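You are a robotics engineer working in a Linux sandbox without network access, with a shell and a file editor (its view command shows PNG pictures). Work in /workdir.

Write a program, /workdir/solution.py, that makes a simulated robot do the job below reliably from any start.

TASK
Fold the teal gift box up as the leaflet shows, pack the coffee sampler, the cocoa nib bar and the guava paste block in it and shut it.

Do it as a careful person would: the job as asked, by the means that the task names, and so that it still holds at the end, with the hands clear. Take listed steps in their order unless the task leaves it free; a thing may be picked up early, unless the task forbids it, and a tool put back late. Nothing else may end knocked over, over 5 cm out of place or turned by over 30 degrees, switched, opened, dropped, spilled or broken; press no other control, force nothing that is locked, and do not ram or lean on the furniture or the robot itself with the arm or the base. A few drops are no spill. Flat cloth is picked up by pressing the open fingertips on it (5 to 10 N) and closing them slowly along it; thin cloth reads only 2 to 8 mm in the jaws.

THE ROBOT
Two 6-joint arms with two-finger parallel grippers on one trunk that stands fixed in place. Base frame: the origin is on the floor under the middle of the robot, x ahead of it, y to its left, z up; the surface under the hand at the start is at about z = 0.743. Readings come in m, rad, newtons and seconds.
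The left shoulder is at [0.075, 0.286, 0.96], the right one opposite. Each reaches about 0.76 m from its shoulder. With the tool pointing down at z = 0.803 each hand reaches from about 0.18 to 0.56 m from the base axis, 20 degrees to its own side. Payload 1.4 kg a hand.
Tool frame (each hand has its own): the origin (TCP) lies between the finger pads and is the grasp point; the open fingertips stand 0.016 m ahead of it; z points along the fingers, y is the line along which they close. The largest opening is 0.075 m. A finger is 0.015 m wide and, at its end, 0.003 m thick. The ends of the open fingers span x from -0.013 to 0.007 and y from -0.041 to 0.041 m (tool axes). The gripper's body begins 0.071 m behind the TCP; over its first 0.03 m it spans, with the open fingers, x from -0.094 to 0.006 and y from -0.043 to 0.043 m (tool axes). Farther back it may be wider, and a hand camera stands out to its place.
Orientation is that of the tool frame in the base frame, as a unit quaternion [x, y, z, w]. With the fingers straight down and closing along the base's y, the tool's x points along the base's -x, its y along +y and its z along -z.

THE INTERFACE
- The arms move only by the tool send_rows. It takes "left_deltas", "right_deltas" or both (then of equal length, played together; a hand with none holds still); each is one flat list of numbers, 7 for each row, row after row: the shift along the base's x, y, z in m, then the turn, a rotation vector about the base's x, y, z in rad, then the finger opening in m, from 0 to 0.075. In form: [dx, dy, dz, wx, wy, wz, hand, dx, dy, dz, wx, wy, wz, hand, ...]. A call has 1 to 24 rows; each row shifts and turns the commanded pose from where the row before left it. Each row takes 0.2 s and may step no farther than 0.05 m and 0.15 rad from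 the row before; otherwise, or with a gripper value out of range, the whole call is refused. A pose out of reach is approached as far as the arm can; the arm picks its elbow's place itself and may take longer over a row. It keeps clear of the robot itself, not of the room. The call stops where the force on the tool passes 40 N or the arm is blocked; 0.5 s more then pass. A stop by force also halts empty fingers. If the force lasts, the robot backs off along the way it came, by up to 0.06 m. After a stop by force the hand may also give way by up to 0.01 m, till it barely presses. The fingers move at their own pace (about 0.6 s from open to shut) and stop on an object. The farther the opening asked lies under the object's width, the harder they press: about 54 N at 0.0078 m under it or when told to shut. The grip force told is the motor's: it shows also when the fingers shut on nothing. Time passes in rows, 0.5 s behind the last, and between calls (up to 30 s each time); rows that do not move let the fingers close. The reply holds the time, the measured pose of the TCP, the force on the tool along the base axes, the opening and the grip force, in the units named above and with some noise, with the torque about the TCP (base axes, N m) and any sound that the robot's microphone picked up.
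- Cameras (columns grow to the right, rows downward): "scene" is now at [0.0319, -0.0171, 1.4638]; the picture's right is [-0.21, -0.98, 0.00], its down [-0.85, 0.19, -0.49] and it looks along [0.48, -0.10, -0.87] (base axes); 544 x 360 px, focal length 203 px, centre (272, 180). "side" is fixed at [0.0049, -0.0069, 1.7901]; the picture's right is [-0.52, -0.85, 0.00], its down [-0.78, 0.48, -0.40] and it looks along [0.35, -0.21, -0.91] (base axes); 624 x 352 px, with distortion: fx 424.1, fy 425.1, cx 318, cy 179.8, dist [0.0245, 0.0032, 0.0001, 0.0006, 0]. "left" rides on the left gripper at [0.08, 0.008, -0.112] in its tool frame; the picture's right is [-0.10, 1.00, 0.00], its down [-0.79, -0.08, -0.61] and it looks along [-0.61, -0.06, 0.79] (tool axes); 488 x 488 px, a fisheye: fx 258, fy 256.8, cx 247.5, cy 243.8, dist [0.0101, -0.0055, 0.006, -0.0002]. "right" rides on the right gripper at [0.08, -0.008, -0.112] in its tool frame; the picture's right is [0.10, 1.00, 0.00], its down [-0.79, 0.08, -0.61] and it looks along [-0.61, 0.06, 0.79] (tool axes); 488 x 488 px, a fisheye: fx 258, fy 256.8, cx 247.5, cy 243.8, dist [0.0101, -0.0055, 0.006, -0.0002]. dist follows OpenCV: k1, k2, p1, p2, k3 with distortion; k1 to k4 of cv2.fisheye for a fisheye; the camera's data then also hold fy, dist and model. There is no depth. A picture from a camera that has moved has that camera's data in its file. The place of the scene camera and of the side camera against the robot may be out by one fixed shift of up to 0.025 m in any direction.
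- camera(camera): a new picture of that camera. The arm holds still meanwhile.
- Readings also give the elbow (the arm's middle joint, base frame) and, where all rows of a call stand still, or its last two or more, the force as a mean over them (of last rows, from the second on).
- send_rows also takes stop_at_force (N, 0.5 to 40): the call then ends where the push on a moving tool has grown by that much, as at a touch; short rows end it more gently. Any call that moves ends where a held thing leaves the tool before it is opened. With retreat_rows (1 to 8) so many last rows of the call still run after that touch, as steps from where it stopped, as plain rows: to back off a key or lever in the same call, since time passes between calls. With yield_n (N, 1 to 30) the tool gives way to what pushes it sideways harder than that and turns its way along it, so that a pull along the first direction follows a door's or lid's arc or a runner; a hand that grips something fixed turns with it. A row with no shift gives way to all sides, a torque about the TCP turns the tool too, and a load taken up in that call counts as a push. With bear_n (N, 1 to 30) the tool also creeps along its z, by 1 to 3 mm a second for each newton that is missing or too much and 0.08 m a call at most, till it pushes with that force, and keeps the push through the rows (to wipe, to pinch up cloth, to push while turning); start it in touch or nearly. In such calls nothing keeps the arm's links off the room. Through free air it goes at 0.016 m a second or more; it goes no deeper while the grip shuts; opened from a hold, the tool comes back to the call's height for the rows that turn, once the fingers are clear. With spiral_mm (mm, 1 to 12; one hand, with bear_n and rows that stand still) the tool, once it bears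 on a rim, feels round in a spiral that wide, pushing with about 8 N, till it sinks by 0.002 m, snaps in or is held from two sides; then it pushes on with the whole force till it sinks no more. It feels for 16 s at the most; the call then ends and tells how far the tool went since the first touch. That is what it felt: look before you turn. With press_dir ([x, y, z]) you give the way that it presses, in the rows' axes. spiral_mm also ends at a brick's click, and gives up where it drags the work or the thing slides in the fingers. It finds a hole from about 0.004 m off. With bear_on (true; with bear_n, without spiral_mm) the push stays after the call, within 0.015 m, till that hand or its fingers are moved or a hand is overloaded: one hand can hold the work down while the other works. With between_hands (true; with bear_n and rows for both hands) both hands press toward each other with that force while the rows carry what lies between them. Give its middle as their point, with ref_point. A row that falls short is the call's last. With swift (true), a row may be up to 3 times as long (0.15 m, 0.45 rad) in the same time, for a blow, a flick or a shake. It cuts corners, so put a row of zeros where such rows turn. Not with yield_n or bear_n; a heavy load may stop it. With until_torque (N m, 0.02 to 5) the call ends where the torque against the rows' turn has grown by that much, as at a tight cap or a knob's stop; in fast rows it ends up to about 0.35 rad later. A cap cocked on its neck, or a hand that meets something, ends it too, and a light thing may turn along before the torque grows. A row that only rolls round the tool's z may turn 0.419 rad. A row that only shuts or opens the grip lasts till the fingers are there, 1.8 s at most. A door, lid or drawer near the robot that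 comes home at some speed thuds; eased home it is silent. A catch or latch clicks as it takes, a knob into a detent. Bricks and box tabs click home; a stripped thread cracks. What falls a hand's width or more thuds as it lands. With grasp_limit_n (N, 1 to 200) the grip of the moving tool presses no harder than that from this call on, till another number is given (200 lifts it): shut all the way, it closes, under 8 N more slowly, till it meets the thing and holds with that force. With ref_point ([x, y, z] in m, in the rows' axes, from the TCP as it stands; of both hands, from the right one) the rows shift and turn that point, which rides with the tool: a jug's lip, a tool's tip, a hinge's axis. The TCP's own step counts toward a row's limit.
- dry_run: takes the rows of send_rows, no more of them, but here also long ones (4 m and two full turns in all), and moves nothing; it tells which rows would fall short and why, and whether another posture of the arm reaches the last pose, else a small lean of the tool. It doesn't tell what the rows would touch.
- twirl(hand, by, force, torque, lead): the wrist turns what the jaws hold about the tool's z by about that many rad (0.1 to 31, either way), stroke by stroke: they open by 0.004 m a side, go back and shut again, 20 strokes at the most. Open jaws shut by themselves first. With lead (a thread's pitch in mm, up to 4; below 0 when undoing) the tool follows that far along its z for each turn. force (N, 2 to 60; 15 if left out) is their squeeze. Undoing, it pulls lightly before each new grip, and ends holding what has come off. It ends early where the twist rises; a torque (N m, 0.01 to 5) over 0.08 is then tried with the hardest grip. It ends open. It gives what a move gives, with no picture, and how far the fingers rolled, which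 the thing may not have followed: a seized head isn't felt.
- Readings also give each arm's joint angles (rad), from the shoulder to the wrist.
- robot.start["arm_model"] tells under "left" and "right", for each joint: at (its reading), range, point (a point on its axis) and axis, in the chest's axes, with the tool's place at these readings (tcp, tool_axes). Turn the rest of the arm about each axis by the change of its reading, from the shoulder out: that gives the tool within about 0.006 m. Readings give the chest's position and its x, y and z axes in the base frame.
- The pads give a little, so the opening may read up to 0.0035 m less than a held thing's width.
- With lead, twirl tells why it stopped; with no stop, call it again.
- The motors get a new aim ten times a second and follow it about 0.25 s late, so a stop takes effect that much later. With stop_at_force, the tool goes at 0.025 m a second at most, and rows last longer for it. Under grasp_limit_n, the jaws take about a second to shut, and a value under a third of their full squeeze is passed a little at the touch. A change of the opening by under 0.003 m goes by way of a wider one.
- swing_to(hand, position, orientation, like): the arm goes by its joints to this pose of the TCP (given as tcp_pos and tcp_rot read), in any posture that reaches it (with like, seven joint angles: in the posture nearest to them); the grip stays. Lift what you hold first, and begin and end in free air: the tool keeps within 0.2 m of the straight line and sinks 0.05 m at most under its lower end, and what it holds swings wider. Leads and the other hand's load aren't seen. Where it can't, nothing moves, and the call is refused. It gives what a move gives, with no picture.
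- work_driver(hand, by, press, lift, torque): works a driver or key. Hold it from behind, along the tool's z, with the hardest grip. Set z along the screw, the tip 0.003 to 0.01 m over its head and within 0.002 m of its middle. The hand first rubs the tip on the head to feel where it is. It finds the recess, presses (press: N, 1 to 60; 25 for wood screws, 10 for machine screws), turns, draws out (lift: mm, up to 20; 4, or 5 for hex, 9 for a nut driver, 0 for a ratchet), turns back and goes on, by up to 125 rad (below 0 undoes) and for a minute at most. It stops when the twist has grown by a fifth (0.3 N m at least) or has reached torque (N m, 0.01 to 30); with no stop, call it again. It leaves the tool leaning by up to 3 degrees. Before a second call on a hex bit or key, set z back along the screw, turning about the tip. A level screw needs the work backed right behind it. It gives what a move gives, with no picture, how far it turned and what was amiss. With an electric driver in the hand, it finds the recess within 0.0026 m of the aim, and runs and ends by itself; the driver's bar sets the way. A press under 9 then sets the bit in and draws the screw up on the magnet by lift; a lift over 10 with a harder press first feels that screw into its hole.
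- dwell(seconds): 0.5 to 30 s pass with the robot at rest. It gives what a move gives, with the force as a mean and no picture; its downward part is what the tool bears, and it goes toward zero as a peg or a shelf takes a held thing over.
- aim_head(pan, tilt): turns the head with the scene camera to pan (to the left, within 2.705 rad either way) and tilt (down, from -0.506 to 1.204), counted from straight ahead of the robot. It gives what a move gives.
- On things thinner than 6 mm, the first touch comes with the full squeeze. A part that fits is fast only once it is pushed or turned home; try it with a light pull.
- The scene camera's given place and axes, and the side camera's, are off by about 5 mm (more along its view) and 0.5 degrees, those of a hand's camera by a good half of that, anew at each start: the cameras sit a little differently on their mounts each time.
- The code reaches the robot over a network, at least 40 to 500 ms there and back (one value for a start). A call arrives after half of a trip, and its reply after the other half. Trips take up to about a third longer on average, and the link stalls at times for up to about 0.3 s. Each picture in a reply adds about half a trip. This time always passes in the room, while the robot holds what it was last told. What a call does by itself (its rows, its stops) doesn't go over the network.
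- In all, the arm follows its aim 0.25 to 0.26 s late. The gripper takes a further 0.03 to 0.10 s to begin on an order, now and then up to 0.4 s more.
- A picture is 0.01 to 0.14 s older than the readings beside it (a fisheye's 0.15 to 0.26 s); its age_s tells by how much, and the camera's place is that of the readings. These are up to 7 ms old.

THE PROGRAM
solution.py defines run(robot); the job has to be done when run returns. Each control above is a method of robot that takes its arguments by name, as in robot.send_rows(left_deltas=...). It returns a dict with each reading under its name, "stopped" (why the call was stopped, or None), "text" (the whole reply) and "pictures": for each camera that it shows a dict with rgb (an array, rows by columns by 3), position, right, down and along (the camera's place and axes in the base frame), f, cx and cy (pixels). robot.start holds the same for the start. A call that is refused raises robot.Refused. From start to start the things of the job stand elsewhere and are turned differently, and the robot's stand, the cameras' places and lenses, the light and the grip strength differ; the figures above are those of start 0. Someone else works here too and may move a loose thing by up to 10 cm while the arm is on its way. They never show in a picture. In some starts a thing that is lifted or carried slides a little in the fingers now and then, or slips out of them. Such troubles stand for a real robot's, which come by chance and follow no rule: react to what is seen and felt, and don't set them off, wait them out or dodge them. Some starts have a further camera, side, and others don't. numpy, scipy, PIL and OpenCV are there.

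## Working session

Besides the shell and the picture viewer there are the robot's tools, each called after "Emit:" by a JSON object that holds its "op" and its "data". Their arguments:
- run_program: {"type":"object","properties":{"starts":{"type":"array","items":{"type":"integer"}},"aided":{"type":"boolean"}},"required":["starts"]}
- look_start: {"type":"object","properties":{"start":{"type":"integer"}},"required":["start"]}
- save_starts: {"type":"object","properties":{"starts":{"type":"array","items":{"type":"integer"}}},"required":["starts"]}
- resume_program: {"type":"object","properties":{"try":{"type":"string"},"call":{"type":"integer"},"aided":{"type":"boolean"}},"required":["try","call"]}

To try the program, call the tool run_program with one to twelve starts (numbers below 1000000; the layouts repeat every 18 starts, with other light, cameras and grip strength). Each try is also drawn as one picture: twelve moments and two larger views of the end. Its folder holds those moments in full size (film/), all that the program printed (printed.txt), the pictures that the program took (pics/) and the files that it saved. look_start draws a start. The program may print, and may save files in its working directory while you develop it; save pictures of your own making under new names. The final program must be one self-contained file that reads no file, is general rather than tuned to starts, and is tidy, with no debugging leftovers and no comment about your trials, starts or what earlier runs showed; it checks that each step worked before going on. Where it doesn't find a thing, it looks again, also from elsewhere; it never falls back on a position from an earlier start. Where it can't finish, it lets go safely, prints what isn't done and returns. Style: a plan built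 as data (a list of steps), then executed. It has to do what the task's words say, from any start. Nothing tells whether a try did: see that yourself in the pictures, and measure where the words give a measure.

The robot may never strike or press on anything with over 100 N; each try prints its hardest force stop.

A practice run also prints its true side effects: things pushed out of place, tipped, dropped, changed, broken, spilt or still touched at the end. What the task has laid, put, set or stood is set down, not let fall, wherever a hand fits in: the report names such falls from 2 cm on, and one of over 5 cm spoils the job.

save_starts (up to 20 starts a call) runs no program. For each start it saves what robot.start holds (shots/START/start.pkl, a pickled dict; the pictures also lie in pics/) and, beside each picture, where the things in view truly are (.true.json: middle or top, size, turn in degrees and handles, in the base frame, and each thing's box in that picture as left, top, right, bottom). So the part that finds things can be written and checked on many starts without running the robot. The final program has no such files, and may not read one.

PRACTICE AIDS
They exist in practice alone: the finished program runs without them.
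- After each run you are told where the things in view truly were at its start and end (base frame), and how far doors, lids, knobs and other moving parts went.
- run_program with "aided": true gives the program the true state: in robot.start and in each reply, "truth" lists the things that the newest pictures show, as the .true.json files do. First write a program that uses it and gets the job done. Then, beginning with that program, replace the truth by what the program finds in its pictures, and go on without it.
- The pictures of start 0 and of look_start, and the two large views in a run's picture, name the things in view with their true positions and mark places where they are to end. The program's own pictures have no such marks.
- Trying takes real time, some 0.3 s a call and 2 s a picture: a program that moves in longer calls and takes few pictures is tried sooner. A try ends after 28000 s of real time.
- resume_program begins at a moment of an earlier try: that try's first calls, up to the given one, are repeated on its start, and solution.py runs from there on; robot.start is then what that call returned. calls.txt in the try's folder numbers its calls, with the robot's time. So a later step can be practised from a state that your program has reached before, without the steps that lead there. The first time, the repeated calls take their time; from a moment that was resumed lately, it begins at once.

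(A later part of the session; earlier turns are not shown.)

```bash
cd /workdir/src; wc -l *; cat a_core.py
```

```text
  302 a_core.py
  295 b_see.py
   88 bb_things.py
  173 c_job.py
  170 d1_goods.py
  382 d2_walls.py
  169 d3_lid.py
  120 e_plan.py
 1699 total
import re
from collections import namedtuple
from functools import partial
from itertools import product

import cv2
import numpy as np
from scipy.spatial.transform import Rotation

# Lengths are in mm and the angles of poses and creases in degrees, except inside the arm model.
HANDS = ('left', 'right')
SIDE = {'left': -1, 'right': 1}
OTHER = {'left': 'right', 'right': 'left'}
TABLE = 743.0


class Trouble(Exception):
    """A step did not work out."""


# ---------------------------------------------------------------- rotations

def turn(w):
    return cv2.Rodrigues(np.asarray(w, float))[0]


def turn_of(R):
    return Rotation.from_matrix(R).as_rotvec()


def rot_x(deg):
    return turn([np.radians(deg), 0, 0])


def rot_y(deg):
    return turn([0, np.radians(deg), 0])


def rot_z(deg):
    return turn([0, 0, np.radians(deg)])


def wrap(deg):
    return (deg + 180) % 360 - 180


def sin(deg):
    return np.sin(np.radians(deg))


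def cos(deg):
    return np.cos(np.radians(deg))


def ramp(x, xs, **lists):
    return {key: np.interp(x, xs, ys) for key, ys in lists.items()}


# ---------------------------------------------------------------- the arms

DOWN = np.diag([-1.0, 1, -1])
FLANGE = np.array([[0, 0, 1.0], [0, 1, 0], [-1, 0, 0]])
UPPER_ARM, FOREARM, WRIST = 264.0, np.array([245.0, 0, 60]), 74.1
TCP = np.array([44, 0, 166.3])
LIMITS = np.array([[-2.58, 3.02], [-1.535, 2.059], [0.035, 3.054],
                   [-1.535, 1.535], [0.035, 3.106], [-2.059, 2.059]])
STIFFNESS = np.array([80, 80, 80, 10, 10, 10]) * 1e3      # N mm / rad
STICTION = np.array([4, 12, 9, 7, 7, 4]) * 1e-3           # rad


def arm_foot(hand):
    return np.array([60, -300 * SIDE[hand], 960.0])


def forward(hand, q):
    """The tool's place and axes, and a point and the axis of each joint."""
    s, foot = SIDE[hand], arm_foot(hand)
    R1 = turn([0, 0, s * q[0]])
    shoulder = foot + 20 * R1[:, 0]
    R2 = R1 @ turn([0, q[1], 0])
    elbow = shoulder + UPPER_ARM * R2[:, 2]
    R3 = R2 @ turn([0, q[2] - np.pi / 2, 0])
    bend = elbow + R3 @ FOREARM
    R4 = R3 @ turn([0, q[3], 0])
    wrist = bend + WRIST * R4[:, 0]
    R5 = R4 @ turn([0, 0, -s * (q[4] - np.pi / 2)])
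    R = R5 @ turn([s * q[5], 0, 0]) @ FLANGE
    points = np.array([foot, shoulder, elbow, bend, wrist, wrist])
    axes = np.array([[0, 0, s], R1[:, 1], R1[:, 1], R1[:, 1], -s * R4[:, 2], s * R5[:, 0]])
    return wrist + R @ TCP, R, points, axes


def inverse(hand, p, R):
    """Joint angles for a tool pose, and how far they are from the nearest limit."""
    s = SIDE[hand]
    wrist = p - R @ TCP - arm_foot(hand)
    bearing = np.arctan2(wrist[1], wrist[0])
    R1 = turn([0, 0, bearing])
    z = R1.T @ R[:, 2]
    swing = np.arcsin(np.clip(z[1], -1, 1))
    pitch = np.arctan2(-z[2], z[0])
    pitch += 2 * np.pi * (pitch < -1.5)
    u = np.hypot(wrist[0], wrist[1]) - 20 - WRIST * np.cos(pitch)
    v = wrist[2] + WRIST * np.sin(pitch)
    fore = np.linalg.norm(FOREARM)
    c = (u * u + v * v - UPPER_ARM ** 2 - fore ** 2) / (2 * UPPER_ARM * fore)
    e = np.arccos(np.clip(c, -1, 1))
    q2 = np.arctan2(u, v) - np.arctan2(fore * np.sin(e), UPPER_ARM + fore * np.cos(e))
    q3 = e + np.arctan2(FOREARM[2], FOREARM[0])
    rest = (R1 @ turn([0, pitch, 0]) @ turn([0, 0, swing])).T @ R @ FLANGE.T
    q = np.array([s * bearing, q2, q3, pitch - q2 - q3 + np.pi / 2, np.pi / 2 - s * swing,
                  s * np.arctan2(rest[2, 1], rest[1, 1])])
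    return q, min((q - LIMITS[:, 0]).min(), (LIMITS[:, 1] - q).min(), 3 * (1 - c))


def weight_torques(hand, q):
    """Rough torques (N m) of the arm's own weight about its joints."""
    p, R, points, axes = forward(hand, q)
    lumps = [((points[1] + points[2]) / 2, 1.0, 1), (points[2], 0.4, 1), ((points[2] + points[3]) / 2, 0.7, 2),
             (points[3], 0.4, 2), (points[4], 0.4, 3), (p - R @ [30, 0, 110], 0.7, 5)]
    return sum((np.cross(at - points, [0, 0, -9.81e-3 * kg]) * axes).sum(1) * (np.arange(6) <= last)
               for at, kg, last in lumps)


# The parts of an arm's error vector, with their usual values and spreads.
ZEROS, SAG, FOOT_SHIFT, FOOT_TILT, EYE_SHIFT, EYE_TILT = (slice(a, b) for a, b in (
    (0, 6), (6, 9), (9, 12), (12, 15), (15, 18), (18, 21)))
SCALE = 21
ARM_USUAL = np.r_[[0] * 6, [0.0015] * 3, [0] * 3, 0, -0.01, 0, [0] * 6, -0.007]
ARM_SPREAD = np.r_[[0.012] * 3, 0.035, 0.035, 0.06, [0.001] * 3, [6] * 3, [0.008] * 3, [2.5] * 3, [0.005] * 3, 0.004]


def joint_errors(errors, torques):
    return errors[ZEROS] + np.r_[0, errors[SAG] * torques[1:4], 0, 0]


def true_pose(hand, q, errors, torques):
    p, R = forward(hand, q + joint_errors(errors, torques))[:2]
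    tilt, foot = turn(errors[FOOT_TILT]), arm_foot(hand)
    return tilt @ (p - foot) * (1 + errors[SCALE]) + foot + errors[FOOT_SHIFT], tilt @ R


def joints_for(hand, p, R, errors):
    """The joint readings at which the tool truly has this pose, and their margin to the limits."""
    tilt, foot = turn(errors[FOOT_TILT]), arm_foot(hand)
    q, margin = inverse(hand, tilt.T @ (p - foot - errors[FOOT_SHIFT]) / (1 + errors[SCALE]) + foot, tilt.T @ R)
    q = q - joint_errors(errors, weight_torques(hand, q))
    return q, min(margin + 0.05, (q - LIMITS[:, 0]).min(), (LIMITS[:, 1] - q).min())


# A waypoint: the TCP's place and axes, the opening, the force to exert and its point in tool axes.
Way = namedtuple('Way', 'p R grip push point', defaults=(np.zeros(3), np.zeros(3)))


def fingertip(opening, finger):
    """A fingertip in tool axes; finger is +1 or -1 along the tool's y, or 0 for the middle."""
    return np.array([-2.5, finger * opening / 2, 16])


PALM = np.array([0, 0, -71.0])

# The corners of a hand's camera, body and wrist, in tool axes.
HAND_CORNERS = np.array([(x, s * y, z) for x, y, z in ((106, 25, -100), (106, 25, -140), (-94, 43, -60), (-94, 43, -100),
                                                       (6, 43, -70), (-84, 40, -180), (-4, 40, -180)) for s in (1, -1)])


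def room_to_stand(way):
    """How far the hand stays in front of the robot's own stand."""
    x, _, z = (way.p + HAND_CORNERS @ way.R.T).T
    return (x - np.interp(z, [930, 1000], [160, 140])).min()


class Arms:
    """Moves the hands through waypoints, allowing for the arms' errors, stiction and softness."""

    def __init__(self, robot):
        self.robot = robot
        self.reply = dict(robot.start)
        self.errors = {h: ARM_USUAL for h in HANDS}
        self.sent, self.joints, self.slack, self.way = {}, {}, {}, {}
        self.trim = {h: np.zeros(3) for h in HANDS}
        self.heard = 0
        for h in HANDS:
            self.restart(h, min(self.opening(h), 75))

    def reading(self, hand):
        return (np.array(self.reply[hand + '_tcp_pos']) * 1e3,
                Rotation.from_quat(self.reply[hand + '_tcp_rot']).as_matrix())

    def opening(self, hand):
        return self.reply[hand + '_grip_width'] * 1e3

    def pose(self, hand):
        q = inverse(hand, *self.reading(hand))[0]
        return true_pose(hand, q, self.errors[hand], weight_torques(hand, q))

    def restart(self, hand, grip):
        self.sent[hand] = self.reading(hand)
        self.joints[hand] = inverse(hand, *self.sent[hand])[0]
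        self.slack[hand] = np.zeros(6)
        self.way[hand] = Way(*self.pose(hand), grip)

    def margin(self, hand, *ways):
        """How far the joints stay from their limits at these waypoints, and the hand from the stand (rad or dm)."""
        return min(min(joints_for(hand, way.p, way.R, self.errors[hand])[1], room_to_stand(way) / 100) for way in ways)

    def eased(self, hand, way):
        """A waypoint, with the hand tilted a little about its fingertip if that brings it within reach."""
        for _ in range(6):
            if self.margin(hand, way) > 0.03:
                break
            tilts = [turn(0.035 * sign * axis) @ way.R for axis in np.eye(3) for sign in (1, -1)]
            way = max((way._replace(R=R, p=way.p + (way.R - R) @ way.point) for R in tilts), key=partial(self.margin, hand))
        return way

    def rows(self, hand, ways):
        (p, R), rows = self.sent[hand], []
        for way in ways:
            self.trim[hand] *= np.exp(-np.linalg.norm(way.p - self.way[hand].p) / 150)
            self.way[hand] = way
            q = joints_for(hand, way.p + self.trim[hand], way.R, self.errors[hand])[0]
            self.slack[hand] = np.clip(self.slack[hand] + 10 * (q - self.joints[hand]), -STICTION, STICTION)
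            self.joints[hand] = q
            tcp, axes_now, points, axes = forward(hand, q)
            give = np.cross(axes, tcp + axes_now @ way.point - points) @ way.push / STIFFNESS
            aim = np.clip(q + self.slack[hand] + give, LIMITS[:, 0] + 0.01, LIMITS[:, 1] - 0.01)
            p_next, R_next = forward(hand, aim)[:2]
            shift, spin = p_next - p, turn_of(R_next @ R.T)
            share = min(1, 49 / (np.linalg.norm(shift) + 1e-9), 0.149 / (np.linalg.norm(spin) + 1e-9))
            rows += [*(shift * share / 1e3), *(spin * share), np.clip(way.grip, 0, 75) / 1e3]
            p, R = p + shift * share, turn(spin * share) @ R
        self.sent[hand] = (p, R)
        return [float(x) for x in rows]

    def move(self, paths, step=30, carrying=False, **options):
        """Plays {hand: waypoints}, the hands' n-th waypoints together."""
        dense = {h: [self.way[h]] for h in paths}
        for i in range(max(map(len, paths.values()))):
            ends = {h: (dense[h][-1], self.eased(h, path[min(i, len(path) - 1)])) for h, path in paths.items()}
            n = 1 + int(max(max(np.linalg.norm(b.p - a.p) / step, np.linalg.norm(turn_of(b.R @ a.R.T)) / min(0.11, step / 150),
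                                np.linalg.norm(b.push - a.push) / 8) for a, b in ends.values()))
            for h, (a, b) in ends.items():
                spin = turn_of(b.R @ a.R.T)
                dense[h] += [Way(a.p + (b.p - a.p) * t, turn(spin * t) @ a.R, b.grip,
                                 a.push + (b.push - a.push) * t, a.point + (b.point - a.point) * t)
                             for t in np.arange(1, n + 1) / n]
        for h in paths:
            note_margin(self, h, dense[h][1:])  #D
            if self.margin(h, *dense[h][1:]) < min(self.margin(h, dense[h][0]), 0) - 0.03:
                raise Trouble(f'the {h} hand cannot reach')
        dense = {h: ways[1:] for h, ways in dense.items()}
        while dense[h]:
            self.reply = self.robot.send_rows(**{h + '_deltas': self.rows(h, dense[h][:24]) for h in dense}, **options)
            self.heard += self.reply['text'].count('click')
            stop, done = self.reply['stopped'], 24
            short = [h for h in dense if h + ' hand out of reach' in self.reply['text']]
            if stop or short:
                dense = {**{h: [self.way[h]] * len(dense[[*dense][0]]) for h in HANDS}, **dense}
                for h in HANDS if stop else short:
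                    self.restart(h, self.way[h].grip)
                if stop and (carrying or 'left the tool' not in stop):
                    raise Trouble(stop)
                if stop:
                    done = int(re.search(r'stopped in row (\d+)', self.reply['text'])[1])
                elif any(np.linalg.norm(self.miss(h, dense[h][:24][-1])) > 25 for h in short):
                    raise Trouble(f'the {short[0]} hand fell short')
            dense = {h: ways[done:] for h, ways in dense.items()}

    def swing(self, goals, **options):
        """Takes {hand: waypoint} through free air, turning each joint evenly."""
        paths = {}
        for h, goal in goals.items():
            first, last = (joints_for(h, way.p, way.R, self.errors[h])[0] for way in (self.way[h], self.eased(h, goal)))
            paths[h] = [Way(*true_pose(h, q, self.errors[h], weight_torques(h, q)), goal.grip)
                        for q in np.linspace(first, last, 5)[1:-1]] + [goal]
        self.move(paths, step=45, **options)

    def miss(self, hand, way):
        """From where a waypoint's fingertip is to where it should be."""
        p, R = self.pose(hand)
        return way.p + way.R @ way.point - p - R @ way.point

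    def correct(self, *hands, most=15):
        """Adds what the hands now miss their waypoints by to their later aims."""
        for h in hands:
            self.trim[h] = np.clip(self.trim[h] + self.miss(h, self.way[h]), -most, most)

    def forget(self):
        for h in HANDS:
            self.trim[h] = np.zeros(3)

    def settle(self, *hands, within=1.5, most=15):
        """Aims further until the hands have got to their last waypoints."""
        for _ in range(3):
            if max(np.linalg.norm(self.miss(h, self.way[h])) for h in hands) < within:
                break
            self.correct(*hands, most=most)
            self.move({h: [self.way[h]] for h in hands})

    def wait(self, seconds):
        self.reply = self.robot.dwell(seconds=seconds)
        self.heard += self.reply['text'].count('click')
```

```bash
cd /workdir/src; cat c_job.py
```

```text
# ---------------------------------------------------------------- the job

def berth(x):
    """The place straight ahead at which the box faces the robot."""
    return np.array([x, 0, -90.0])


def offset(place, goal):
    return np.r_[goal[:2] - place[:2], wrap(goal[2] - place[2])]


def drawn_back(way, mm):
    return way._replace(p=way.p - way.R[:, 2] * mm, push=np.zeros(3))


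class Job:
    """What is known about the things on the table, and moves in the box's terms."""

    def __init__(self, robot):
        self.robot = robot
        self.arms = Arms(robot)
        self.sight = Sight(self.arms)
        self.goods = {}             # where each good was last seen: x, y and turn
        self.table_views = []
        self.leaflet = None         # how far ahead it stands
        self.measured = False
        self.clicked = set()        # the sides whose tabs are home
        self.packed = set()

    def way(self, hand, X, Y, Z, lean=0, roll=0, nod=0, yaw=0, gap=0, finger=0, push=(0, 0, 0), grip=None,
            place=None, floor=0):
        """A waypoint for a fingertip in the box's frame, with X counted towards the hand's own side.

        At roll 0 the fingers close along X, at roll 90 along Y; finger +1 is the outer or the far one.
        With lean the wrist goes to the hand's own side, with nod away from the lid.
        """
        s = SIDE[hand]
        origin, B = frame(self.sight.place if place is None else place)
        R = B @ rot_z(s * yaw) @ rot_x(nod) @ rot_y(s * lean) @ rot_z(90 + s * roll) @ DOWN
        point = fingertip(gap, -s * finger)
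        p = origin + B @ [s * X, Y, Z] - R @ point
        lowest = p[2] + R[2] @ fingertip(0, 0) - np.abs(R[2, :2]) @ [6.5, gap / 2 + 2]
        p[2] += max(TABLE + floor - lowest, 0)
        return Way(p, R, gap if grip is None else grip, B @ np.multiply(push, [s, 1, 1]), point)

    def behind(self, hand, panel, spot, folds, force=0, off=4.5, **how):
        """A waypoint for a fingertip on the outer face of a panel, at a spot of the flat blank, pushing it."""
        mirror = np.array([SIDE[hand], 1, 1])
        R, t = folded({**self.sight.folds, **folds})[panel]
        return self.way(hand, *(mirror * (R @ (mirror * [*spot, -off]) + t)), push=mirror * R[:, 2] * force, **how)

    def tip(self, hand, finger=0):
        """Where a fingertip is, in the terms of way()."""
        s = SIDE[hand]
        (origin, B), (p, R) = frame(self.sight.place), self.arms.pose(hand)
        return B.T @ (p + R @ fingertip(self.arms.opening(hand), -s * finger) - origin) * [s, 1, 1]

    def go(self, hand, *ways, **options):
        self.arms.move({hand: ways}, **options)

    def both(self, at, *specs, **options):
        """Both hands through the waypoints at(hand, *spec)."""
        self.arms.move({h: [at(h, *spec) for spec in specs] for h in HANDS}, **options)

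    def hover(self, hands, X=270, Y=-30, Z=180, **how):
        """Swings open hands to a pose in the air beside the box."""
        x, y, _ = self.sight.place
        place = (np.clip(x, 330, 430), np.clip(y, -50, 50), -90)
        self.arms.swing({h: self.way(h, X, Y, Z, **{'gap': 75, 'place': place, 'roll': 20, **how}) for h in hands})

    def let_go(self):
        """Opens the hands where they are and takes them back, up and out of the work, each as far as it can go."""
        arms = self.arms
        arms.forget()
        for h in HANDS:
            arms.restart(h, min(arms.opening(h) + 28, 75))
        for leg, h in product(('open', 'back', 'up', 'out', 'rest'), HANDS):
            way = arms.way[h]
            low = way.p[2] < TABLE + 190
            shift = {'back': low * (np.array([0, 0, 20]) - 60 * way.R[:, 2]), 'up': [0, 0, max(TABLE + 170 - way.p[2], 0)],
                     'out': [0, -SIDE[h] * np.clip(250 + SIDE[h] * (way.p[1] - self.sight.place[1]), 0, 200), 0]}.get(leg, 0)
            goals = [way._replace(p=way.p + shift + [ahead, 0, 0]) for ahead in (0, 25, -25, 50, -50, 90, -90)]
            try:
                if leg == 'open':
                    self.go(h, *[way] * 4, grasp_limit_n=200)
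                elif leg == 'rest':
                    self.hover([h], 300, -20, 170)
                else:
                    self.go(h, max(goals, key=lambda goal: min(arms.margin(h, goal), 0.1)), step=20)
            except (Trouble, self.robot.Refused) as trouble:
                print(f'  trouble while letting go: {trouble}')

    def look(self, before, loose, spread):
        """Finds the box's shape anew, from what it is thought to be and from what it was before."""
        sight = self.sight
        if not self.measured:
            self.hover(HANDS, 300, -20, 170)
            self.find_blank()
            return
        self.hover(HANDS, 165, -10, 170, lean=25, roll=80)
        views = [sight.take(h) for h in HANDS]
        fast = {f'{h} {part}': 90 for h in self.clicked for part in ('outer', 'top', 'inner', 'front ear', 'back ear')}
        sight.expect(fast)
        self.hover(HANDS, 300, -20, 170)
        views.append(sight.take('scene'))
        for wider in (False, True):
            sight.doubt(30, 12, {name: 25 if wider or name in loose else spread for name in FOLDS if name not in fast})
            starts = [sight.shape.copy(), np.r_[before[:3], [fast.get(name, a) for name, a in zip(FOLDS, before[3:])]]]
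            if wider:
                starts += [starts[0] + np.r_[80 * cos(a), 80 * sin(a), np.zeros(17)] for a in range(0, 360, 90)]
            fits = sight.fit(views, sight.search(views, starts), (5, 4, 3, 3))
            compare(self)  #D
            if fits:
                return
        raise Trouble('the box is not to be made out')

    def glance(self, hand, *loose):
        """Finds the box's place and some creases anew while the other hand is at work on it."""
        sight = self.sight
        views = [sight.take(hand), sight.take('scene')]
        sight.doubt(25, 6, dict.fromkeys(loose, 20))
        fits = sight.fit(views, sight.search(views, [sight.shape.copy()]), (5, 4, 3, 3))
        compare(self)  #D
        return fits

    def find_blank(self):
        """Finds the flat blank anywhere on the table."""
        for pan in (0, 0.5, -0.5):
            self.robot.aim_head(pan=pan, tilt=1.05)
            view = self.sight.take('scene')
            match, self.sight.place[:] = search_blank(view)
            self.sight.doubt(25, 4, {})
            if match > 0.4 and self.sight.fit([view], self.sight.shape, (8, 8, 7, 7, 4, 3), learn=True):
                log('match', round(match, 2)); compare(self)  #D
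                return view
        raise Trouble('the blank is not in sight')

    def calibrate(self, poses, place):
        """Learns the arms' errors from pictures of the flat blank, taken in various postures."""
        for at, how in poses:
            self.arms.move({h: [self.way(h, *at, gap=75, place=place, **how)] for h in HANDS}, step=45)
            for h in HANDS:
                ok = self.sight.fit([self.sight.take(h)], self.sight.shape, (35, 25, 15, 8, 5, 3, 3), learn=True)
                log('  cal', h, ok, self.sight.note)  #D

    def spot(self, view, name, around, reach, in_box=False):
        """Notes a good's place if the view shows it there, and tells whether it does."""
        score, place = find_good(view, name, around, reach, in_box)
        log('  spot', name[:5], round(score, 2), place.round(), true_good(self, name))  #D
        if score > 0.8:
            self.goods[name] = place
        return score > 0.8

    def survey(self, names):
        """Looks over the table from one pose after another, till these goods have been seen clearly."""
        best = dict.fromkeys(names, (0.8, None))
        self.table_views = []
        for X, Y, Z, roll in ((330, 30, 220, 80), (230, 0, 220, 80), (450, 30, 220, 80), (330, -60, 200, 0), (330, 120, 180, 20)):
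            self.hover(HANDS, X, Y, Z, roll=roll, nod=8, place=berth(370))
            views = [self.sight.take(camera) for camera in (*HANDS, 'scene')]
            self.table_views += views
            for name, view in product(names, views):
                match = find_good(view, name, (420, view.at[1] * 0.8), 650 if view is views[2] else 380)
                best[name] = max(best[name], match, key=lambda match: match[0])
            log('survey', [(n[:5], round(s, 2), p is not None and p.round(), true_good(self, n)) for n, (s, p) in best.items()])  #D
            if len(self.table_views) > 3 and all(score > 0.86 for score, _ in best.values()):
                break
        for name, (_, place) in best.items():
            self.goods.pop(name, None)
            if place is not None:
                self.goods[name] = place
```

```bash
cd /workdir/src; cat d1_goods.py e_plan.py
```

```text
# ---------------------------------------------------------------- handling the goods

# How a good is held: the hand, the turn of the grip against the good, and the hand's nod and lean.
Hold = namedtuple('Hold', 'hand twist nod lean')

# Each good's place across the box: where it is lowered, where it is set down, and its tilt on the way.
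SLOTS = {'coffee sampler': (-42, -45, 9), 'cocoa nib bar': (16, 3, 0), 'guava paste block': (52, 50, -9)}


def at_good(job, name, hold, place, up=0, grip=75, tilt=0):
    """The waypoint at which a hand has a good that lies at this place, or so much above it."""
    width, _, height = GOODS[name].size
    lean = hold.lean + SIDE[hold.hand] * tilt
    Z = max(height - 13, 4) + abs(sin(lean)) * width / 2 + up
    return job.way(hold.hand, 0, -5 - max(up - 60, 0) * sin(hold.nod), Z, nod=hold.nod, lean=lean, grip=grip,
                   place=(*place[:2], place[2] + hold.twist))


def best_hold(job, name, nods, goal=None):
    """The most comfortable hold with which a good can be picked up, and set down lengthwise at a goal."""
    place, rated = job.goods[name], []
    hand = 'left' if place[1] > 0 else 'right'
    for flip, skew, nod, lean in product((0, 180), (0, -12, 12, -24, 24), nods, (0,) if goal is None else (0, -8, 8, -15, 15)):
        hold = Hold(hand, flip + skew, nod, lean)
        spots = [place] if goal is None else [place, (*goal, -90 - hold.twist)]
        margin = job.arms.margin(hand, *[at_good(job, name, hold, spot, up) for spot in spots for up in (0, 55, 100)])
        if margin > 0.03:
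            rated.append((min(margin, 0.25) - abs(skew) / 100 - abs(lean) / 100 - abs(nod - 25) / 600, hold))
    return max(rated, default=(0, None))[1]


def holds(job, name, hand):
    return abs(job.arms.opening(hand) + 1.5 - GOODS[name].size[0]) < 6


def pick(job, name, choose):
    """Picks a good up, looking again till it lies where the hand expects it."""
    for _ in range(4):
        if name not in job.goods:
            job.survey([name])
        hold = name in job.goods and choose()
        if not hold:
            raise Trouble(f'the {name} is out of sight or reach')
        place = job.goods[name]
        job.hover([OTHER[hold.hand]], 300, -20, 170)
        job.arms.swing({hold.hand: at_good(job, name, hold, place, 100)})
        if not job.spot(job.sight.take(hold.hand), name, place, 140):
            del job.goods[name]
        elif np.abs(offset(place, job.goods[name])).max() < 20:
            break
    else:
        raise Trouble(f'the {name} was lost from sight')
    hand, at = hold.hand, partial(at_good, job, name, hold, job.goods[name])
    job.go(hand, at(40))
    job.arms.settle(hand, within=3)
    job.go(hand, at(3), step=12)
    job.go(hand, at())
    job.arms.settle(hand)
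    job.go(hand, *[at(grip=0)] * 6, grasp_limit_n=30)
    rep(job, 'grip', hand)  #D
    if not holds(job, name, hand):
        raise Trouble(f'the hand missed the {name}')
    job.arms.trim[hand][:] = 0
    job.go(hand, at(35, 0), carrying=True)
    return hold


def in_the_way(job, spot):
    """Whether a good at this spot could be touched while the box is slid about and folded."""
    place = job.sight.place
    for _ in range(8):
        goal = next_stroke(job, place)
        for share in (0, 0.5, 1):
            origin, B = frame(place + offset(place, goal) * share)
            if np.linalg.norm(origin[:2] + CARD.points @ B[:2, :2].T - spot[:2], axis=1).min() < 70:
                return True
        place = goal
    return abs(spot[1]) < (340 if spot[0] < 600 else 230)


def free_spots(job, name):
    """Spots of bare table beside the work, the best first."""
    x0, y0, _ = job.goods[name]
    u, v = np.meshgrid(np.arange(-60.0, 61, 6), np.arange(-48.0, 49, 6))
    wide = np.meshgrid(np.arange(200.0, 620, 6), np.arange(-560.0, 560, 6))
    bare = np.float32(np.max([table_map(view, *wide)[0] for view in job.table_views], 0))
    spots = []
    for x, y in product(range(320, 540, 30), np.sign(y0) * np.array([375, 410, 445, 480])):
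        others = [place for other, place in job.goods.items() if other != name]
        if not in_the_way(job, (x, y)) and all(np.hypot(x - p[0], y - p[1]) > 108 for p in others):
            share = cv2.remap(bare, np.float32(x + u - 200) / 6, np.float32(y + v + 560) / 6, cv2.INTER_LINEAR)
            own = np.hypot(x + u - x0, y + v - y0) < 65
            if np.maximum(share, own).mean() > 0.96:
                spots.append((np.hypot(x - x0, y - y0) + 0.6 * abs(x - 400), (x, y)))
    return [spot for _, spot in sorted(spots)]


PACKING_NODS = (24, 29, 34, 40)


def lies_ready(job, name):
    return name in job.goods and not in_the_way(job, job.goods[name]) and bool(best_hold(job, name, PACKING_NODS))


def put_down(job, name, hold, place):
    hand, at = hold.hand, partial(at_good, job, name, hold, place)
    job.arms.swing({hand: at(45, 0)}, carrying=True)
    job.go(hand, at(12, 0), at(0, 0), step=12, carrying=True)
    job.arms.settle(hand, within=2.5)
    job.go(hand, *[at(0)] * 4, at(40), at(100))
    del job.goods[name]
    job.spot(job.sight.take(hand), name, place, 140)


def set_aside(job, name):
    """Lays a good lengthwise beside the work."""
    chosen = {}

    def choose():
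        for spot in free_spots(job, name)[:10]:
            chosen['spot'], hold = spot, best_hold(job, name, range(-30, 51, 10), spot)
            if hold:
                return hold

    hold = pick(job, name, choose)
    log('aside', hold, chosen)  #D
    put_down(job, name, hold, np.array([*chosen['spot'], -90 - hold.twist]))


def look_in(job, name, hand):
    """Looks into the box from above, and notes whether a good lies on its floor."""
    job.goods.pop(name, None)
    for X, Y, Z in ((10, -45, 150), (-25, -50, 175)):
        job.go(hand, job.way(hand, X, Y - 15, Z, nod=15, gap=75), job.way(hand, X, Y, Z, gap=75))
        if job.spot(job.sight.take(hand), name, job.sight.place, 70, in_box=True):
            shift = offset(job.sight.place, job.goods[name])
            middle = rot_z(-job.sight.place[2])[:2, :2] @ shift[:2]
            if (np.abs(middle) + np.abs(rot_z(shift[2])[:2, :2]) @ GOODS[name].size[:2] / 2 < [92, 64]).all():
                job.packed.add(name)
            break
    job.hover([hand])


def pack(job, name):
    """Lays a good in its slot in the box."""
    if name in job.goods and not best_hold(job, name, PACKING_NODS):
        set_aside(job, name)
    hold = pick(job, name, lambda: best_hold(job, name, PACKING_NODS))
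    hand, (entry, slot, tilt) = hold.hand, SLOTS[name]
    origin, B = frame(job.sight.place)

    def at(X, up, grip=0):
        place = np.r_[origin[:2] + B[:2, :2] @ [X, 9], job.sight.place[2] - hold.twist]
        return at_good(job, name, hold, place, up + 3, grip, tilt)

    job.arms.swing({hand: at(SIDE[hand] * 250, 45)}, carrying=True)
    job.go(hand, at(SIDE[hand] * 190, 90), carrying=True)
    job.go(hand, at(entry, 90), at(entry, 66), carrying=True)
    job.arms.settle(hand)
    rep(job, 'over', hand); snap(job, hand, 'over')  #D
    job.go(hand, at(entry, 27), step=15, carrying=True)
    job.arms.settle(hand)
    job.go(hand, at(entry, 4), at(slot, 2), at(slot, 0), step=8, carrying=True)
    rep(job, 'down', hand)  #D
    gap = GOODS[name].size[0] + 6
    job.go(hand, *[at(slot, 0, gap)] * 3, at(slot + 27 * sin(tilt), 27, gap), step=10)
    job.go(hand, at(slot + 60 * sin(tilt), 107, gap))
    look_in(job, name, hand)


# ---------------------------------------------------------------- the plan

HIGH_POSES = [((130, -20, 150), dict(lean=10)), ((110, 40, 110), dict(lean=25, roll=70))]
LOW_POSES = [((110, -40, 130), dict(lean=5)), ((170, 0, 50), dict(lean=-10)), ((90, -60, 60), dict(lean=20, roll=90)),
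             ((120, 90, 60), dict(lean=35, nod=15))]


def get_bearings(job):
    """Finds the blank, the leaflet and the goods, and learns the arms' errors."""
    job.hover(HANDS, 290, 0, 200, roll=0, place=berth(300))
    job.find_blank()
    job.calibrate(HIGH_POSES + LOW_POSES[1:], berth(np.clip(job.sight.place[0], 320, 400)))
    gauge(job)  #D
    job.survey(list(GOODS))
    job.robot.aim_head(pan=0, tilt=1.05)
    job.leaflet = np.median([find_leaflet(view) for view in job.table_views[2::3] + [job.find_blank()]])
    log('leaflet', job.leaflet, [find_leaflet(view) for view in job.table_views])  #D


def slide_blank(job):
    drag(job, next_stroke(job, job.sight.place))


def blank_in_place(job):
    return (np.abs(offset(job.sight.place, next_stroke(job, job.sight.place))) < [12, 20, 5]).all()


def take_measure(job):
    job.calibrate(LOW_POSES, berth(max(job.sight.place[0], 330)))
    gauge(job)  #D
    job.measured = True


def folds_over(angle, *names):
    return lambda job: all(job.sight.folds[name] > angle for name in names)


# A step: what it is for, its action, the test of its result, how often it may be tried, the creases that it
# changes (None: the box needs no new look) and where the box has to stand for it.
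Step = namedtuple('Step', 'aim act done tries creases stand', defaults=(3, None, None))

# Where the box has to stand: its distance from the robot, and by how much its x, y and turn may be off.
FOR_FRONT, FOR_BACK = (372, (14, 25, 7)), (328, (32, 25, 7))
FOR_SIDES, FOR_LID, FOR_SHUTTING = (415, (18, 25, 7)), (347, (14, 15, 5)), (378, (14, 15, 5))
WINGS = ('left wing', 'right wing')

PLAN = [
    Step('find the things on the table', get_bearings, lambda job: job.leaflet and len(job.goods) == len(GOODS)),
    *[Step(f'lay the {name} ready', partial(set_aside, name=name), partial(lies_ready, name=name), 4) for name in GOODS],
    Step('slide the blank in front of the robot', slide_blank, blank_in_place, 20, []),
    Step('measure the blank', take_measure, lambda job: job.measured),
    *[Step(f'start the {hand} side flap', partial(start_side_flap, hand=hand), folds_over(11, f'{hand} inner'), 8,
           [f'{hand} inner']) for hand in ('left', 'right')],
    Step('start the back wall', start_back, folds_over(20, 'back'), 12, ['back']),
    Step('start the front wall', start_front, folds_over(42, 'front'), 12, ['front'], FOR_FRONT),
    Step('fold the front wall up', front_wall, folds_over(76, 'front'), 3, ['front'], FOR_FRONT),
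    Step('fold the back wall up', back_wall, folds_over(68, 'back'), 3, ['back', 'lid'], FOR_BACK),
    *[Step(f'fold the {hand} {wall} ear in', partial(fold, hand=hand), folds_over(70, f'{hand} {wall} ear'), 4,
           [f'{hand} {wall} ear', wall], FOR_SIDES) for wall, fold in (('back', back_ear), ('front', front_ear)) for hand in HANDS],
    *[Step(f'crease the {hand} side flap', partial(raise_side, hand=hand), folds_over(38, f'{hand} outer'), 4,
           [f'{hand} {part}' for part in ('outer', 'inner', 'front ear', 'back ear')], FOR_SIDES) for hand in HANDS],
    *[Step(f'roll the {hand} side wall over the ears', partial(side_wall, hand=hand), lambda job, hand=hand: hand in job.clicked, 3,
           [f'{hand} {part}' for part in ('outer', 'top', 'inner')] + ['front', 'back'], FOR_SIDES) for hand in ('right', 'left')],
    *[Step(f'pack the {name}', partial(pack, name=name), lambda job, name=name: name in job.packed, 4, [],
           (385, (55, 35, 12))) for name in GOODS],
    Step('fold the tuck', fold_tuck, folds_over(62, 'tuck'), 3, ['tuck'], FOR_LID),
    Step('start the wings', start_wings, folds_over(35, *WINGS), 3, WINGS, FOR_LID),
    Step('fold the wings in', fold_wings, folds_over(86, *WINGS), 3, WINGS, FOR_LID),
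    Step('shut the lid', shut, is_shut, 4, ['lid', 'tuck'], FOR_SHUTTING)]


def attempt(job, action, creases):
    """Runs an action, gets out of any trouble and looks at the box again."""
    before, spread = job.sight.shape.copy(), 3
    try:
        action(job)
    except (Trouble, job.robot.Refused) as trouble:
        print(f'  trouble: {trouble}')
        in_trouble(job, trouble)  #D
        job.let_go()
        spread = 12
    if creases is not None:
        job.look(before, creases, spread)


def bring_box(job, distance, leeway):
    """Moves the box until it stands square at this distance."""
    goal = berth(distance)
    for _ in range(3):
        if (np.abs(offset(job.sight.place, goal)) < leeway).all():
            break
        log('-- bring', goal)  #D
        means = carry_by_front if job.sight.folds['front'] > 70 else drag
        attempt(job, partial(means, goal=goal), [])


def perform(job, step):
    for _ in range(step.tries):
        if step.done(job):
            break
        announce(job, step)  #D
        if step.stand:
            bring_box(job, *step.stand)
        attempt(job, step.act, step.creases)
    if not step.done(job):
        raise Trouble(f'it did not work in {step.tries} tries')


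def run(robot):
    job = Job(robot)
    for index, step in enumerate(PLAN):
        try:
            perform(job, step)
        except Trouble as trouble:
            job.let_go()
            print(f'Stopped at "{step.aim}": {trouble}. Not done:', '; '.join(later.aim for later in PLAN[index:]))
            return
    print('The box is folded, packed and shut.')
```

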